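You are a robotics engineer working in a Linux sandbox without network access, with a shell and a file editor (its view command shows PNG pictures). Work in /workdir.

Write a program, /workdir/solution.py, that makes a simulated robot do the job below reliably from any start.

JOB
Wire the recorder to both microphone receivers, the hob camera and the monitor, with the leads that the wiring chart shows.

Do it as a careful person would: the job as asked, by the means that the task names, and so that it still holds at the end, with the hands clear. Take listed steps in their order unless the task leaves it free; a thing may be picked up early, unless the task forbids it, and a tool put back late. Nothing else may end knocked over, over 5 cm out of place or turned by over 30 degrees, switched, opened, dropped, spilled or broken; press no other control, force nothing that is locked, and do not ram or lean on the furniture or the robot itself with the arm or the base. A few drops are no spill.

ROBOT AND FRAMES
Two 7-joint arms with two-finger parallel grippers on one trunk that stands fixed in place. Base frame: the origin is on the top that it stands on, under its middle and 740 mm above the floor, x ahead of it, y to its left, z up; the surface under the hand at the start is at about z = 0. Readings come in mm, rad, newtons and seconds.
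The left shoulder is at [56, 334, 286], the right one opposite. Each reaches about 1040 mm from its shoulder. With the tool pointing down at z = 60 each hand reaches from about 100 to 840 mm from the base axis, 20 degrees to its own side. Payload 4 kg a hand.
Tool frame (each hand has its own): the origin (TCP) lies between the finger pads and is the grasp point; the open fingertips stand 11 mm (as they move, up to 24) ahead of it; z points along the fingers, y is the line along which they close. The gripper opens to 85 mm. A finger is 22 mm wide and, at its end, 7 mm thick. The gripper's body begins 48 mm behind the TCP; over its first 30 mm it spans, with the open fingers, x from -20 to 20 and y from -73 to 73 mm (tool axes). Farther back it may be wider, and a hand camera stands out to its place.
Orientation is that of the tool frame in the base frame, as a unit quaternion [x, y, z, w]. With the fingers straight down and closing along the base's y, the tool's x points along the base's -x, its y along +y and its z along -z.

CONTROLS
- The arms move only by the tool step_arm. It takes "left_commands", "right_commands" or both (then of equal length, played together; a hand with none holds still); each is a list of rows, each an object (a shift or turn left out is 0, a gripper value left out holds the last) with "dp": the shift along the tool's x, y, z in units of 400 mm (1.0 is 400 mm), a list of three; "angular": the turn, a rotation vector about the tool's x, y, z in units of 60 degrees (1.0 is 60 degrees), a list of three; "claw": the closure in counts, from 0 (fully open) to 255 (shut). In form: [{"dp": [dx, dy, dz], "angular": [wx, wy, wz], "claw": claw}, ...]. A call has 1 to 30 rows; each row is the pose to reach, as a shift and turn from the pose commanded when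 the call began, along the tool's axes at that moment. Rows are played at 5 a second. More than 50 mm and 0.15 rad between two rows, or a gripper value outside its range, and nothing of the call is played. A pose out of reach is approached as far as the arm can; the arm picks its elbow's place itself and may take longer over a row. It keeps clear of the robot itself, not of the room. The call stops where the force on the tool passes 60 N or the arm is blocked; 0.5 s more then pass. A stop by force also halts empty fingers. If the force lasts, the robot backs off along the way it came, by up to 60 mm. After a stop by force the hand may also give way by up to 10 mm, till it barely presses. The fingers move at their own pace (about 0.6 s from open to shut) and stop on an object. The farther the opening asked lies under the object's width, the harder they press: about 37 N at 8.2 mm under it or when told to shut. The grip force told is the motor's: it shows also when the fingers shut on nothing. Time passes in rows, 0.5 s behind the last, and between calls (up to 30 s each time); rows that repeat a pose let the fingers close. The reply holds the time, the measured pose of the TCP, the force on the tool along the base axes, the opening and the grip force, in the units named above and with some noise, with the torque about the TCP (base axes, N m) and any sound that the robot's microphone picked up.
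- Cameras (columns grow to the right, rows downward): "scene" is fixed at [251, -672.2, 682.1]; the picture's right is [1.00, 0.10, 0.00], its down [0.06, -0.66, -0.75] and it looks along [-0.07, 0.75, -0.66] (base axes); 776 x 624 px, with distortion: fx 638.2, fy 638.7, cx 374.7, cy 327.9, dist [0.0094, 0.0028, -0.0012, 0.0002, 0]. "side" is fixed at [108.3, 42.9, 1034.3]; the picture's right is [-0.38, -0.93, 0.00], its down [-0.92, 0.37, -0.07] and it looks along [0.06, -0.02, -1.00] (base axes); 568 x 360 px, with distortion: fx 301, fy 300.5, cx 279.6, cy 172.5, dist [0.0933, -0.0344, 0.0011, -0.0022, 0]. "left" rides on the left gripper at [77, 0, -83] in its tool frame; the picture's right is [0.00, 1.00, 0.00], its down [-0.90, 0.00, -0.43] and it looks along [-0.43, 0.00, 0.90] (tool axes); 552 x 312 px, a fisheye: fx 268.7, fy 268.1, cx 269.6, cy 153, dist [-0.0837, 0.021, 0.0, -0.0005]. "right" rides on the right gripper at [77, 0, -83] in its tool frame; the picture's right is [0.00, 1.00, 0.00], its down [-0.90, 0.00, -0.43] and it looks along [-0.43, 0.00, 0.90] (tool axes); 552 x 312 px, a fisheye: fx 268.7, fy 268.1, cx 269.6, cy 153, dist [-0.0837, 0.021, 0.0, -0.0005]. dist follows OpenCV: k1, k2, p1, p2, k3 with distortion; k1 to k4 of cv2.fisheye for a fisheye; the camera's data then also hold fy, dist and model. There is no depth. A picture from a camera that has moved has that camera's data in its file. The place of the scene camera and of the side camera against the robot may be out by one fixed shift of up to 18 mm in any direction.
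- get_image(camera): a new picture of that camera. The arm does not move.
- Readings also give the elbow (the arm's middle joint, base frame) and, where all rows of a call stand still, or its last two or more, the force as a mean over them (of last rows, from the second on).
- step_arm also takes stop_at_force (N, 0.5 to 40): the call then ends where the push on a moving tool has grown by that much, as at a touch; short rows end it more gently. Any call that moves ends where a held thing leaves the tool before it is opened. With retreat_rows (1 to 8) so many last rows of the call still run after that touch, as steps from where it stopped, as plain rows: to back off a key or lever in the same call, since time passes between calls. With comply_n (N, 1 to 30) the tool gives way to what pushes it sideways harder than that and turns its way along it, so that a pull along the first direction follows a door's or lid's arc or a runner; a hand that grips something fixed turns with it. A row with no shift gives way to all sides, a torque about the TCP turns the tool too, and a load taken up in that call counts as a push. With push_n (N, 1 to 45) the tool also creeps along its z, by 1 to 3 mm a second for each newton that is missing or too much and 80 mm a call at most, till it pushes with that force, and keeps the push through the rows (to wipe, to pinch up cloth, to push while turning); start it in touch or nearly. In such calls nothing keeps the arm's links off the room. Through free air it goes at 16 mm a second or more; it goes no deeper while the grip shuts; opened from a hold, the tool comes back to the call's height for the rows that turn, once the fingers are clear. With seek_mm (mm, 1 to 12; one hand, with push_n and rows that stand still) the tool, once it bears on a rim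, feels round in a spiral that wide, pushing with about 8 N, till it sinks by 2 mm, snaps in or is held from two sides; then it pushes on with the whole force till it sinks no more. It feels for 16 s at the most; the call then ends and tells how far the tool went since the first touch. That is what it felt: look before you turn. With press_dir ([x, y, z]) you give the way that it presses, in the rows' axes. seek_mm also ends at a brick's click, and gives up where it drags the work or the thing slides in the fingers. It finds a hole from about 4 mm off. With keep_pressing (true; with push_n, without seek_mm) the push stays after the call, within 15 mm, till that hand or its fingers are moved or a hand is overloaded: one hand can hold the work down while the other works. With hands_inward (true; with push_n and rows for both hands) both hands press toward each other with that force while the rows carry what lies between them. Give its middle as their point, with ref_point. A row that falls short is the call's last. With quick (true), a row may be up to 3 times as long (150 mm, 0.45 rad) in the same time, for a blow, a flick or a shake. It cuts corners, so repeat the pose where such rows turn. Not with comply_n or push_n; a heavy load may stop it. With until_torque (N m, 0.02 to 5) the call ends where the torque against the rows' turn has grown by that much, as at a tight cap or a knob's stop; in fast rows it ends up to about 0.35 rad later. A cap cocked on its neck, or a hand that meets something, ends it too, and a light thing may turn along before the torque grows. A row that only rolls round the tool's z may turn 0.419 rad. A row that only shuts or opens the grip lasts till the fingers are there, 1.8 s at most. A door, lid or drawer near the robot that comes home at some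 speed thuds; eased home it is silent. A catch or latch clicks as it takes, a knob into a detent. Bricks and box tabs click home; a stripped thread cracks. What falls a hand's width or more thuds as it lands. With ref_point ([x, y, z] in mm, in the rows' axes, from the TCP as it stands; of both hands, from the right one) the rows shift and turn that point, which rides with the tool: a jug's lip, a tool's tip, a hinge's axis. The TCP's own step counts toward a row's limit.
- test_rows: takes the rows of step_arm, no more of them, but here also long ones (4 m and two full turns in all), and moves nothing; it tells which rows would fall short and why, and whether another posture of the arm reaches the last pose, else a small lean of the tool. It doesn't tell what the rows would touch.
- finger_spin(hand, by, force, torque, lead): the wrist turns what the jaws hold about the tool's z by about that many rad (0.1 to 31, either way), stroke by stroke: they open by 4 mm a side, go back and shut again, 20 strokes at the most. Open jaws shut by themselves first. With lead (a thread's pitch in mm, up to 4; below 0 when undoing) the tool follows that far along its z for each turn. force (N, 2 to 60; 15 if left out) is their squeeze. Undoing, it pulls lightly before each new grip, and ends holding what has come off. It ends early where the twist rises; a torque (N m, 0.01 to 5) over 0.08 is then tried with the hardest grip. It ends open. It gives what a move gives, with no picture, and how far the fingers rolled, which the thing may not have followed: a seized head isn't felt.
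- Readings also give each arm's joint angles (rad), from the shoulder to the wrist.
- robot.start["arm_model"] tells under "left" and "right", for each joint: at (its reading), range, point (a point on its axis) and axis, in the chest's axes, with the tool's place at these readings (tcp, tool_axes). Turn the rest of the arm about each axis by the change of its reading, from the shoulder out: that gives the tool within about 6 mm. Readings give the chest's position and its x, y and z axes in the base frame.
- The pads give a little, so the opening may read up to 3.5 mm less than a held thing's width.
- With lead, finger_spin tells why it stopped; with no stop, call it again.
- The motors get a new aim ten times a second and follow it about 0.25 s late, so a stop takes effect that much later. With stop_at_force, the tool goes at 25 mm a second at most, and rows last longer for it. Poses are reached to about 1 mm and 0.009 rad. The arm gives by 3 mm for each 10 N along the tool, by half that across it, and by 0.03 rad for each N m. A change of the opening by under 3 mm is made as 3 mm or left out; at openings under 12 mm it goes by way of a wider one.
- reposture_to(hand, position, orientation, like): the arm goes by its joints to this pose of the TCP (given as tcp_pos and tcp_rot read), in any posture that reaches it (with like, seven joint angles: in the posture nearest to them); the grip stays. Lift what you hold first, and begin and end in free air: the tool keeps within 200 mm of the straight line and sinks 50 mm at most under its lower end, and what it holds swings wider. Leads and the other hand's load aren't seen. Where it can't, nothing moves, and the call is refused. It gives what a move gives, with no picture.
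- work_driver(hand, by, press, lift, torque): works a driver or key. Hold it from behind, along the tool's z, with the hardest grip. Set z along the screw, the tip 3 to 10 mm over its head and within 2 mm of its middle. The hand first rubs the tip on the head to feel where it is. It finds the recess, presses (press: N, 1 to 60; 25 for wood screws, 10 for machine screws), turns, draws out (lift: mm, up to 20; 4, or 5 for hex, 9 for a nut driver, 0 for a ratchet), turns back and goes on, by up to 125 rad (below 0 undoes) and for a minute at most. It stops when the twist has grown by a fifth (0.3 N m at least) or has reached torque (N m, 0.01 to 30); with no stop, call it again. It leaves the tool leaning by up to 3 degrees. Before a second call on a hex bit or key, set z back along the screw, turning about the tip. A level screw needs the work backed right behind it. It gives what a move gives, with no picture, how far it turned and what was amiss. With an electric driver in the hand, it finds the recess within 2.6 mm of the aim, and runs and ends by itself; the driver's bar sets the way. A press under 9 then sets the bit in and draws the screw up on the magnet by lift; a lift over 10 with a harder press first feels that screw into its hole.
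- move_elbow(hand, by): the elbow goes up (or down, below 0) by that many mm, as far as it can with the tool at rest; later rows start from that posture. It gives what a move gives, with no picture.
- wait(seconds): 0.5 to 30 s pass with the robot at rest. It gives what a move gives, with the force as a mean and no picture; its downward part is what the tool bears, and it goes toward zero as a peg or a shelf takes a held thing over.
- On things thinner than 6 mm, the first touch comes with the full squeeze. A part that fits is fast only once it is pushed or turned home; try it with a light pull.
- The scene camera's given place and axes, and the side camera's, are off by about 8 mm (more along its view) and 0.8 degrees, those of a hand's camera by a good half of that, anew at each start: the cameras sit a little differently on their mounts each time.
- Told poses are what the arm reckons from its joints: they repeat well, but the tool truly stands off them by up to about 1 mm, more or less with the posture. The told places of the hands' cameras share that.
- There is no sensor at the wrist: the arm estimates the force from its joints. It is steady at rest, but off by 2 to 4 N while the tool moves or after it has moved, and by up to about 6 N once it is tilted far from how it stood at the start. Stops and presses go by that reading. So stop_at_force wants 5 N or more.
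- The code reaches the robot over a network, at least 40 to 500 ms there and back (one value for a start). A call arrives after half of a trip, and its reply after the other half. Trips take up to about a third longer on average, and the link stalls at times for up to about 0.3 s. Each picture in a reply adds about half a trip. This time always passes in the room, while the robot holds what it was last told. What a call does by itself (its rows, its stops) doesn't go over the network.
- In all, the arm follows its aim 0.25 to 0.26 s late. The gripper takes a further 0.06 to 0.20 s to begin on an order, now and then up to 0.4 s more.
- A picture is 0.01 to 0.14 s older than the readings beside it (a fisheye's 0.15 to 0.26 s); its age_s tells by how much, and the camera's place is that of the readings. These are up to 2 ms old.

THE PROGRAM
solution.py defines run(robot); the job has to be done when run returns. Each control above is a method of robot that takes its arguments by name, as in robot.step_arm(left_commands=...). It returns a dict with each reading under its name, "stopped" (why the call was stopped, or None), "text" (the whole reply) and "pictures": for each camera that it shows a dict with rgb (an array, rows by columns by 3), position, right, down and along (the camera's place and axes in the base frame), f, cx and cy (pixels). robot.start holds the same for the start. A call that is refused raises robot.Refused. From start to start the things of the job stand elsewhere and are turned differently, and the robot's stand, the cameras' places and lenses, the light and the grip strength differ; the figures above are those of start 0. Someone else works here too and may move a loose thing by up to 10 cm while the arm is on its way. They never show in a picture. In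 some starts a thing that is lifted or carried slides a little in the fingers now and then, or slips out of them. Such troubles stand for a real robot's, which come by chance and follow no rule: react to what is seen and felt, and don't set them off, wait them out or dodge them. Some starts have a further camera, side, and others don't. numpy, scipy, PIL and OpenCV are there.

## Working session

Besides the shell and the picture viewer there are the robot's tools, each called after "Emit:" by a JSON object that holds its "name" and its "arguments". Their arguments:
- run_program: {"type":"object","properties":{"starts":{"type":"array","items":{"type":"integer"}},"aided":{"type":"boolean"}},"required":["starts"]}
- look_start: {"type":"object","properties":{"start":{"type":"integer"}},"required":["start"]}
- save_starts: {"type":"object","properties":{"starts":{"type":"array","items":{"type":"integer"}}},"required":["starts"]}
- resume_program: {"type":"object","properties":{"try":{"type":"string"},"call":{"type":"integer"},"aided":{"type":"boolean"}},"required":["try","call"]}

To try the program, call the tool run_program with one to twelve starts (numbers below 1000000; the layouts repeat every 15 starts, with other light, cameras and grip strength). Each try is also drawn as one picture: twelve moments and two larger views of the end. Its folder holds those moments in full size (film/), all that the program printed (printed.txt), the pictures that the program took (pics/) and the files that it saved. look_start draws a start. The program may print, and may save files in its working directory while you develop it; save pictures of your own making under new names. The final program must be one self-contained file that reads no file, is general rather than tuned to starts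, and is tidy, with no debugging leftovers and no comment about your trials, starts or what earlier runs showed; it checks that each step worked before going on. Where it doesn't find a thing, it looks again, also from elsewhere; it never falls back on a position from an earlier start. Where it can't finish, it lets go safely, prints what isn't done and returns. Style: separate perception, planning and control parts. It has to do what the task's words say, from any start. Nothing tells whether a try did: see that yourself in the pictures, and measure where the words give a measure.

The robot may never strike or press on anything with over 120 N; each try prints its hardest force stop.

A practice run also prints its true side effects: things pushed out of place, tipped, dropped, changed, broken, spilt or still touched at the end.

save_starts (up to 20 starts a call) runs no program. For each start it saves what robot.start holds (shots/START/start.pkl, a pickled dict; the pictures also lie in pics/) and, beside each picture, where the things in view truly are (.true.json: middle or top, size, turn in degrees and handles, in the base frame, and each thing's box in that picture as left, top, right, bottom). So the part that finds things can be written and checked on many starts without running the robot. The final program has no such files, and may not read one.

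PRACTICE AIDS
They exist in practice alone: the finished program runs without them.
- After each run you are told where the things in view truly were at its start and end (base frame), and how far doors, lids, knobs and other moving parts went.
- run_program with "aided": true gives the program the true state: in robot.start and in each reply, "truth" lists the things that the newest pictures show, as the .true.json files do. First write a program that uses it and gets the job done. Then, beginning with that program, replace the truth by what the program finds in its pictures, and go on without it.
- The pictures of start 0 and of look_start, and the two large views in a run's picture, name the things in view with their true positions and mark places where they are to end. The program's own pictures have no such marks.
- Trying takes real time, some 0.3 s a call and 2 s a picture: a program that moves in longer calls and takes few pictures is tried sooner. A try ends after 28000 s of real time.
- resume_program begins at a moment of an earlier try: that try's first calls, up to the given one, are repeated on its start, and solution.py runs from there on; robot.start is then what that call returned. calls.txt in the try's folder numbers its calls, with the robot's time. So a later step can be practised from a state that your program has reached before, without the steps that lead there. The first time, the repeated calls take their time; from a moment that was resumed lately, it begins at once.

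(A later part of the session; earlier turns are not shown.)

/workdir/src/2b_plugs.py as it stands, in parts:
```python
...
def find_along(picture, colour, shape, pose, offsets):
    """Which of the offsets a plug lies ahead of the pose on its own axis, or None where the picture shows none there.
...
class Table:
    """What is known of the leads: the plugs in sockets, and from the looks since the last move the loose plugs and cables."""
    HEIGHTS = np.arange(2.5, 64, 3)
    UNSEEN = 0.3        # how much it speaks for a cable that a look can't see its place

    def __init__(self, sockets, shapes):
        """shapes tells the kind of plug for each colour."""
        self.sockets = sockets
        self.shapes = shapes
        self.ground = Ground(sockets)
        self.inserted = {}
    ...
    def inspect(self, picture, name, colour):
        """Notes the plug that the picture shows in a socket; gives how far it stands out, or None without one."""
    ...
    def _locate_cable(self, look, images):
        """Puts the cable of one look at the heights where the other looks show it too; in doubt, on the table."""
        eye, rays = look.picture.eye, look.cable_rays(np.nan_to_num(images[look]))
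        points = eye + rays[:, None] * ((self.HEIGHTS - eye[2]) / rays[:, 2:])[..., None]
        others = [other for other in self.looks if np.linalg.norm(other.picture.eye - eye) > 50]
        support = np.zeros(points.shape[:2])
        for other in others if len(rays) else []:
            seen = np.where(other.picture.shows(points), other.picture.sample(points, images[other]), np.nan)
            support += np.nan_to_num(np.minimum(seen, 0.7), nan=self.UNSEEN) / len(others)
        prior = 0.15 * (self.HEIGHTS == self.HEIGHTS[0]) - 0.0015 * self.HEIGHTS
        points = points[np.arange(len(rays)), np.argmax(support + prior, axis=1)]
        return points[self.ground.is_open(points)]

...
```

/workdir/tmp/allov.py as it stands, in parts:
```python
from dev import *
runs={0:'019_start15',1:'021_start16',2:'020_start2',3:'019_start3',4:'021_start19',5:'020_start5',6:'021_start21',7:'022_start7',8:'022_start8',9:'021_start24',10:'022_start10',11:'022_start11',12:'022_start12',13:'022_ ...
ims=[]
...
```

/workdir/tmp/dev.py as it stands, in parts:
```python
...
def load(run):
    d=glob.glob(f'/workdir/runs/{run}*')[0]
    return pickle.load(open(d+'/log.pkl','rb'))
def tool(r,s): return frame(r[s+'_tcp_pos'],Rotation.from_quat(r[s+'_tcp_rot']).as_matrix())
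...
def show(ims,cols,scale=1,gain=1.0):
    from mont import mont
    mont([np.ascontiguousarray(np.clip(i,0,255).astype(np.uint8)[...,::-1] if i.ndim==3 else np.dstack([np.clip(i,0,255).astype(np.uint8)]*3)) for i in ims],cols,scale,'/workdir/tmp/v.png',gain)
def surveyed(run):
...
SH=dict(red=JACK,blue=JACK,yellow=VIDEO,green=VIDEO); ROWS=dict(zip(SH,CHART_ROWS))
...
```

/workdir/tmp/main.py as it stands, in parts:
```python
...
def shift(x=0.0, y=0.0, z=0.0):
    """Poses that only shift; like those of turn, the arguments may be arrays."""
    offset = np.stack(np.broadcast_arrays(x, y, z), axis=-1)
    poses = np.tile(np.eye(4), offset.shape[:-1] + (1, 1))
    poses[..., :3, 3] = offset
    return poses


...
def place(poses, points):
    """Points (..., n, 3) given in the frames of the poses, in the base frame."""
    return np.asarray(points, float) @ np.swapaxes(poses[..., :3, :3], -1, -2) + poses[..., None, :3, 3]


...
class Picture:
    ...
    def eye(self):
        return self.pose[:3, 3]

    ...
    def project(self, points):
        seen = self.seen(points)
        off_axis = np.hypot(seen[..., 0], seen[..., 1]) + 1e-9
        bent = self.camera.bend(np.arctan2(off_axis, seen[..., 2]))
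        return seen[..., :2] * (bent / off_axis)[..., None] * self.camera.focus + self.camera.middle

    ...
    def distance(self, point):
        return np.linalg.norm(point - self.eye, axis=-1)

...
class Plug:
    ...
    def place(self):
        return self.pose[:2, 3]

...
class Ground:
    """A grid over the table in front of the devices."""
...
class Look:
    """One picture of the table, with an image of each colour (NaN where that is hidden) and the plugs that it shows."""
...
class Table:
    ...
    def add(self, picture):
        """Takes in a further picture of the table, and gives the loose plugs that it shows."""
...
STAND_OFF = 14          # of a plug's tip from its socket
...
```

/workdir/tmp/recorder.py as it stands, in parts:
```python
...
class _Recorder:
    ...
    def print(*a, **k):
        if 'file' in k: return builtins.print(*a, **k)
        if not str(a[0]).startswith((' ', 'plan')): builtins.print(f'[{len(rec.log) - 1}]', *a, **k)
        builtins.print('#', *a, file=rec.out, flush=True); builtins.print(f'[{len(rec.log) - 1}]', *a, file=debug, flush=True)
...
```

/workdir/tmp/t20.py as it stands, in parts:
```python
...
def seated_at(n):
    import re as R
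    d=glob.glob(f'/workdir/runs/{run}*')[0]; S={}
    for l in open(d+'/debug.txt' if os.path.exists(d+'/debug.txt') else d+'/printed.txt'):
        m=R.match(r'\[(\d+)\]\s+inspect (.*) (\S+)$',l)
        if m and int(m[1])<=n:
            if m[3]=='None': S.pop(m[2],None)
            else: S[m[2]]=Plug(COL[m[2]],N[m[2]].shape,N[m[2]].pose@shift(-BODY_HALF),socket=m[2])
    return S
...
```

View /workdir/tmp/v.png

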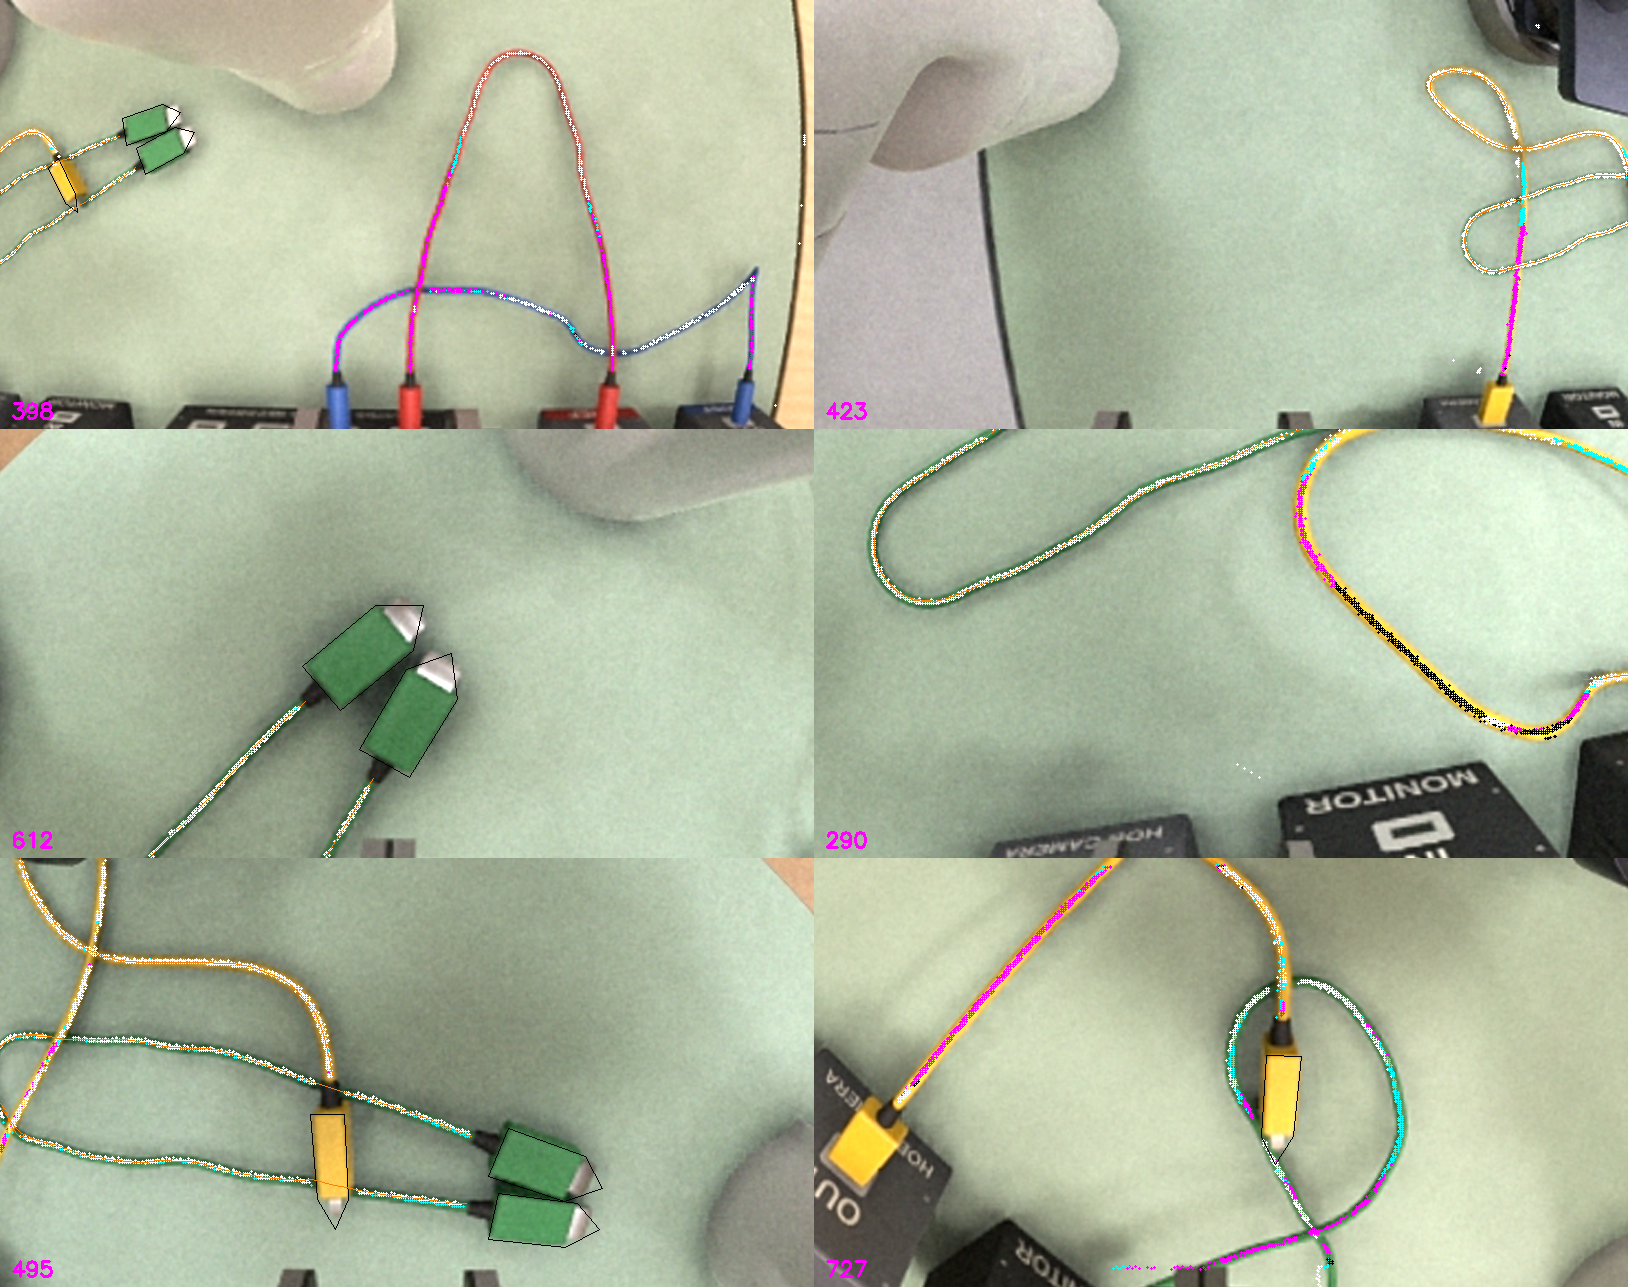

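```bash
cd /workdir; sed -i 's/HEIGHTS = np.arange(2.5, 64, 3)/HEIGHTS = np.arange(2.5, 96, 3)/; s/- 0.0015 \* self.HEIGHTS/- 0.0012 * self.HEIGHTS/' src/2b_plugs.py; cd tmp; cat > t21.py <<'EOF'
from dev import *
import re as R
COL={n:c for c,ns in ROWS.items() for n in ns}
ims=[];allf=[]
for run in ['021_start16','021_start19','021_start21','021_start24','022_start7','022_start8','022_start10','022_start11','022_start12','022_start13','022_start14','020_start2','020_start5','019_start3']:
    P,N=surveyed(run); P={p.n:p for p in P}; d=glob.glob(f'/workdir/runs/{run}*')[0]
    L=open(d+'/debug.txt' if os.path.exists(d+'/debug.txt') else d+'/printed.txt').read().splitlines()
    out=[];sock=None
    for l in L:
        m=R.search(r'-> (CHEF|HOST|MIC 1|MIC 2|CAMERA|CAM|MONITOR|MON) h',l)
        if m: sock=m[1]
        m=R.match(r'\[(\d+)\]\s+(inspect|in hand) ?(.*) (\S+)$',l)
        if not m or int(m[1]) not in P: continue
        p=P[int(m[1])]; name=m[3] or sock; s=N[name]; old=None if m[4]=='None' else float(m[4])
        if m[2]=='inspect':
            new=Table(N,SH).inspect(p,name,COL[name]); pose=s.pose@shift(-17)
        else:
            pose=s.pose@shift(-17-s.shape.tip_length-STAND_OFF); new=find_along(p,COL[name],s.shape,pose,np.arange(-14,14.1,.5))
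        allf.append((m[2],s.shape.name,new))
        if (old is None)!=(new is None) or (old is not None and abs(old-new)>1.6) or (new is not None and abs(new)>2.4):
            out.append(f"{m[1]}:{m[2][:4]} {name} {old and round(old,1)}>{new}")
            u,v=p.project(pose[:3,3]).astype(int); im=np.clip(cv2.getRectSubPix(p.rgb,(130,130),(float(u),float(v)))*1.4,0,255).astype(np.uint8).copy()
            im=cv2.resize(im,None,fx=1.5,fy=1.5); cv2.putText(im,f"{run[-2:]}:{m[1]} {old and round(old,1)}>{new}",(2,14),0,0.45,(255,0,255),1); ims.append(im)
    print(run,out)
for k in ('inspect','in hand'):
    for s in ('jack','video'):
        v=np.array([a[2] for a in allf if a[:2]==(k,s) and a[2] is not None]); print(k,s,len(v),np.percentile(v,[0,5,25,50,75,95,100]))
show(ims[:40],8,1,1)
EOF
python t21.py
```

```text
021_start16 ['75:in h MIC 2 1.2>-1.0', '98:in h HOST 0.4>-2.0', '124:in h CHEF 1.4>-1.5', '131:insp CHEF -0.7>1.0', '169:in h MIC 1 0.9>-2.0', '192:in h CAM -1.9>1.0', '223:in h CAMERA 2.8>1.0', '249:in h MONITOR 2.2>0.5', '290:insp MIC 1 -1.2>1.0', '296:insp CHEF -1.6>0.5', '296:insp HOST -1.2>0.5']
021_start19 ['79:in h MIC 2 0.4>-1.5', '102:in h HOST 0.6>-2.0', '128:in h MIC 1 2.2>0.0', '172:in h CHEF 0.0>-2.0', '195:in h CAM None>4.0', '436:in h CAM 3.4>6.0']
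021_start21 ['99:in h HOST 3.6>2.5', '126:in h MIC 2 -0.9>-2.5', '159:in h CHEF 2.6>-0.5', '216:in h MIC 1 4.5>2.0', '243:in h CAM -1.8>1.5', '622:in h MON 9.0>10.5']
021_start24 ['101:in h MIC 2 4.3>2.5', '195:in h CAM 5.8>4.5', '264:in h CAMERA -0.5>-2.5', '303:in h MON -2.4>2.0', '335:in h MONITOR 0.2>-1.5']
022_start7 ['113:in h HOST 3.0>1.0', '155:in h CHEF -0.2>-2.5', '221:in h CAM -1.2>4.5', '231:insp CAM None>0.5', '235:insp CAM None>0.5', '576:insp MIC 2 -0.7>1.0', '580:insp CHEF -0.6>1.0']
022_start8 ['116:in h MIC 2 2.6>1.0', '149:in h CHEF 0.9>-1.0', '207:in h MIC 1 2.7>0.5', '237:in h CAMERA 1.7>-0.5', '267:in h CAM 2.3>0.5']
022_start10 ['99:in h HOST 0.3>-2.0', '125:in h CHEF 0.5>-1.5', '228:insp CAM None>0.5']
022_start11 ['94:in h HOST 1.3>-1.0', '202:in h CHEF 2.0>-1.0', '252:in h MIC 1 6.7>5.0']
022_start12 ['99:in h HOST 1.4>-0.5', '126:in h CHEF 0.5>-1.5', '149:in h MIC 1 0.5>-1.5']
022_start13 ['123:in h CHEF 1.5>-0.5', '213:in h CAMERA 0.4>-1.5', '301:in h MON 3.5>2.5', '392:in h CAM 4.1>2.0', '423:in h CAM None>-1.5', '451:in h CAM None>-5.5', '472:in h CAM None>2.0', '492:in h CAM None>-0.5', '556:in h CAM 0.9>2.5']
022_start14 ['77:in h MIC 2 0.9>-1.0', '686:in h MONITOR -1.8>-4.0', '776:insp MIC 2 3.1>4.5', '792:insp MIC 2 2.3>3.5', '1229:insp MIC 2 2.8>4.0', '1500:in h CHEF 0.4>-2.0', '1550:insp MIC 2 3.0>4.0', '1558:insp MIC 2 2.5>3.5']
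020_start2 ['105:in h HOST 1.1>-0.5', '131:in h MIC 1 0.7>-1.5', '175:in h CHEF 0.9>-2.0', '200:in h CAM -0.9>3.5', '299:insp MIC 1 -1.7>-0.0']
020_start5 ['137:in h MIC 2 1.2>-0.5', '169:in h CHEF 1.3>-0.5', '218:in h MIC 1 2.1>0.0', '245:in h CAM -0.6>2.5', '282:in h CAMERA 2.5>4.0']
019_start3 ['209:in h CHEF 1.8>-0.5', '292:in h CAM 4.4>2.5']
inspect jack 152 [-1.  -0.5 -0.   0.5  1.   1.5  4.5]
inspect video 136 [-1.   -0.12 -0.    0.5   1.    1.5   2.  ]
in hand jack 56 [-2.5  -2.   -1.5  -1.    0.    2.12  5.  ]
in hand video 65 [-5.5 -2.  -1.   0.5  2.   4.4 10.5]
```

View /workdir/tmp/v.png

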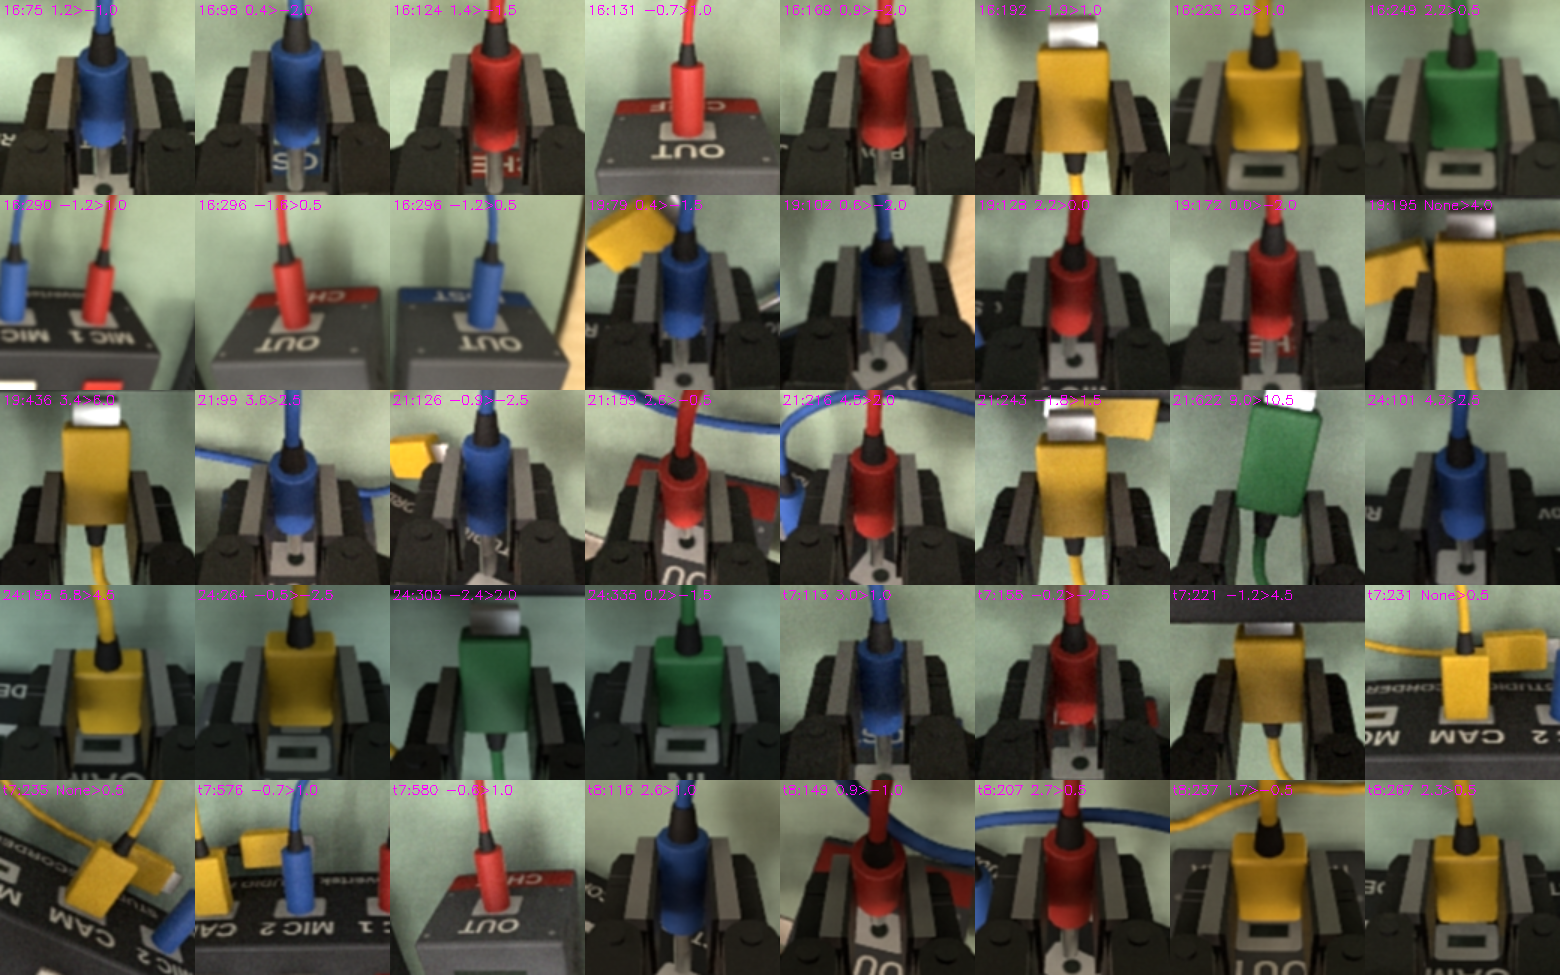

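```bash
cd /workdir/tmp; cat > t22.py <<'EOF'
import sys; runs=sys.argv[1:]; sys.argv=['',runs[0]]
from t20 import *
import t20
ims=[];allf=[];miss=[]
for run in runs:
    P,N=surveyed(run); t20.run=run; t20.N=N; G=Ground(N)
    k=[i for i,p in enumerate(P) if i>5 and p.eye[2]>350 and abs(p.tool[2,2])>.95][0]
    seen=set()
    for p in P[k:]:
        if p.eye[2]<350 and not (p.reading[p.side+'_width']>40): continue
        ins=seated_at(p.n+8); L=Look(p,G,SH,ins.values())
        for g in L.plugs:
            f=g.doubt/p.distance(g.pose[:3,3]); allf.append(f); key=(g.colour,*(g.place/10).round())
            if (f>0.135 or g.shape.width==12) and key not in seen:
                seen.add(key)
                u,v=p.project(g.pose[:3,3]); s=int(60*268/p.distance(g.pose[:3,3]))*2
                im=np.clip(cv2.getRectSubPix(p.rgb,(s,s),(float(u),float(v)))*1.4,0,255).astype(np.uint8); im=cv2.resize(im,(160,160),interpolation=cv2.INTER_CUBIC)
                w,h=g.shape.width/2,g.shape.height/2*(not g.shape.round)
                cv2.polylines(im,[np.int32((p.project(place(g.pose,[(17,w,h),(-17,w,h),(-17,-w,h),(17,-w,h),(30,0,h)]))-(u,v))*160/s+80)],True,(0,0,0),1)
                cv2.putText(im,f"{run[-2:]}:{p.n} {f:.2f}",(2,14),0,0.45,(255,0,255),1); ims.append(im)
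print(len(allf),np.percentile(allf,[50,75,90,95,99]),len(ims))
show(ims[:60],10,1,1)
EOF
time python t22.py 021_start19 021_start21 022_start7 022_start8 022_start10 022_start12 022_start13 022_start14 022_start11 020_start2
```

```text
1352 [0.09 0.1  0.18 0.21 0.23] 62
real	3m7.252s
user	3m7.168s
sys	0m6.999s
```

View /workdir/tmp/v.png

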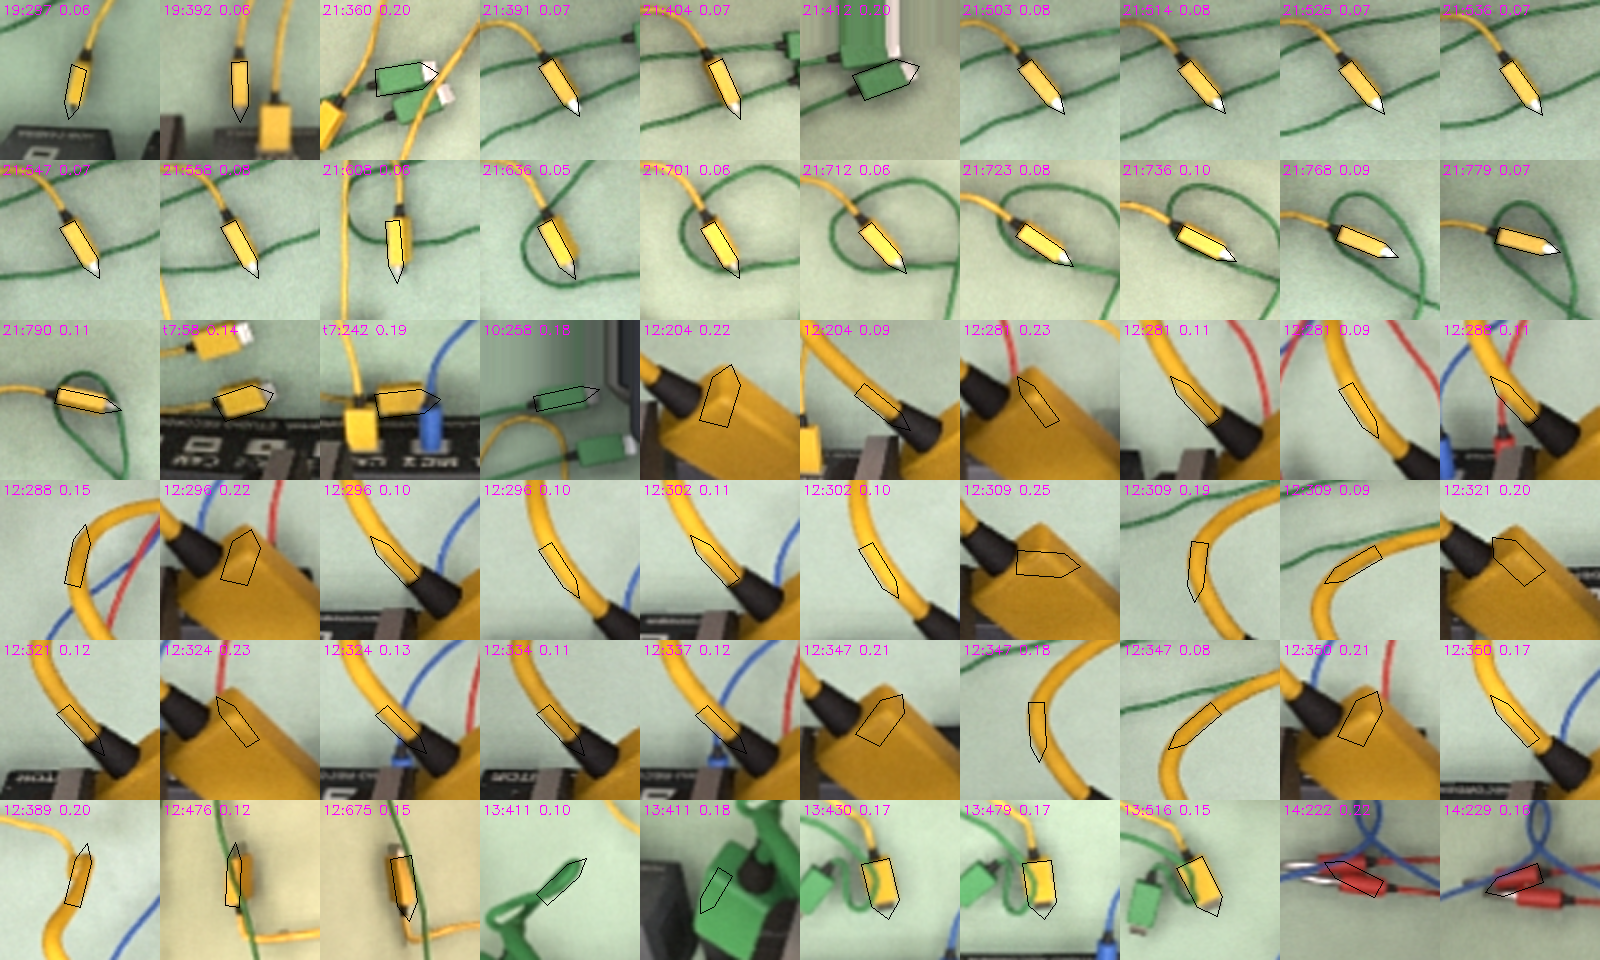

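```bash
cd /workdir/runs; for d in 019* 020* 021* 022*; do f=$d/debug.txt; [ -f $f ] || f=$d/printed.txt; grep -H -B3 -A1 -e "push.*False" $f | grep -v "^--" | sed -E 's#/(debug|printed).txt##; s/ +/ /g' | cut -c1-150; done | head -70; grep -h "^ *\[.*seek.*True" 02[012]*/debug.txt | wc -l
```

```text
019_start3-[100] in hand None
019_start3-[101] touch [-13.1 0.1 0.1]
019_start3-[102] seek [17.4 -0.1 2.1] 5.9 False
019_start3:[103] push [17.5 0.6 2. ] False
019_start3-[105] touch [6.1 0.4 0.7]
019_start3-[132] in hand 1.1144027001198538
019_start3-[133] touch [-26.1 0.9 -0.3]
019_start3-[134] seek [-18.8 -1.7 4.8] 1.7 False
019_start3:[135] push [-18. -1.7 5.1] False
019_start3-[137] touch [-24.8 -0.8 1. ]
019_start3-[138] seek [-18. -2. 3.9] 2.4 False
019_start3:[139] push [-17.1 -1.8 3.8] False
019_start3-[148] inspect HOST None
019_start3-[172] in hand -2.0141251443412216
019_start3-[173] touch [-30.4 0.7 0.3]
019_start3-[174] seek [-23.1 -5. 3.7] 1.8 False
019_start3:[175] push [-16.9 -2.8 -0.3] False
019_start3-[178] touch [-17.7 -1.1 -1.7]
021_start19-[278] in hand 0.2981312917912078
021_start19-[279] touch [-5.7 -0.1 -0.3]
021_start19-[280] seek [-2.6 -1.9 0.6] 0.9 False
021_start19:[281] push [-1.3 -2.3 2.1] False
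021_start19-[283] touch [-3.4 -0.1 0.7]
021_start19-[284] seek [-3.4 1. 0.6] 2.5 False
021_start19:[285] push [-2.6 1.7 0.9] False
021_start19-[287] touch [-4.8 -0.6 0.4]
021_start19-[288] seek [-1.9 1. 0.4] 2.3 False
021_start19:[289] push [-0.9 0.8 1.2] False
021_start19-[290] setback the plug did not go home
021_start24-[234] in hand 0.9435390666950525
021_start24-[235] touch [-3.6 -0.7 0.8]
021_start24-[236] seek [-3.6 -2.1 0.4] 3.4 False
021_start24:[237] push [ 4.3 -2.3 1.4] False
021_start24-[239] touch [ 2. -0.7 0.2]
021_start24:[240] push [ 3.6 -0. 1.1] False
021_start24-[242] touch [ 3.4 -0.4 0.3]
022_start13-[392] in hand 4.109531125835588
022_start13-[393] touch [-8. -1. -0.1]
022_start13-[394] seek [-0.7 0.5 0. ] 1.2 False
022_start13:[395] push [ 0.4 0.3 -0.1] False
022_start13-[397] touch [-8.2 0.6 -0.9]
022_start13-[398] seek [-2.9 1.1 0.2] 1.8 False
022_start13:[399] push [-0.9 1.2 0.3] False
022_start13-[401] touch [-7.4 -0.8 0.5]
022_start13-[402] seek [-2.2 0.3 0.8] 1.4 False
022_start13:[403] push [ 0.7 -0.2 -0.1] False
022_start13-[404] setback the plug did not go home
022_start14-[686] in hand -1.828627202240682
022_start14-[687] touch [-8.1 -0.6 0.1]
022_start14-[688] seek [-3.5 0.5 2. ] 2.4 False
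022_start14:[689] push [-1.6 0.2 2.6] False
022_start14-[691] touch [-6.4 -0.1 -0.1]
022_start14-[692] seek [-5. 0.5 1.1] 1.8 False
022_start14:[693] push [-4.2 0.2 2. ] False
022_start14-[695] touch [-5.6 -0.4 0.4]
022_start14-[696] seek [-3.9 0.3 1.2] 2.2 False
022_start14:[697] push [-1. -0.1 1.9] False
022_start14-[698] setback the plug did not go home
35
```

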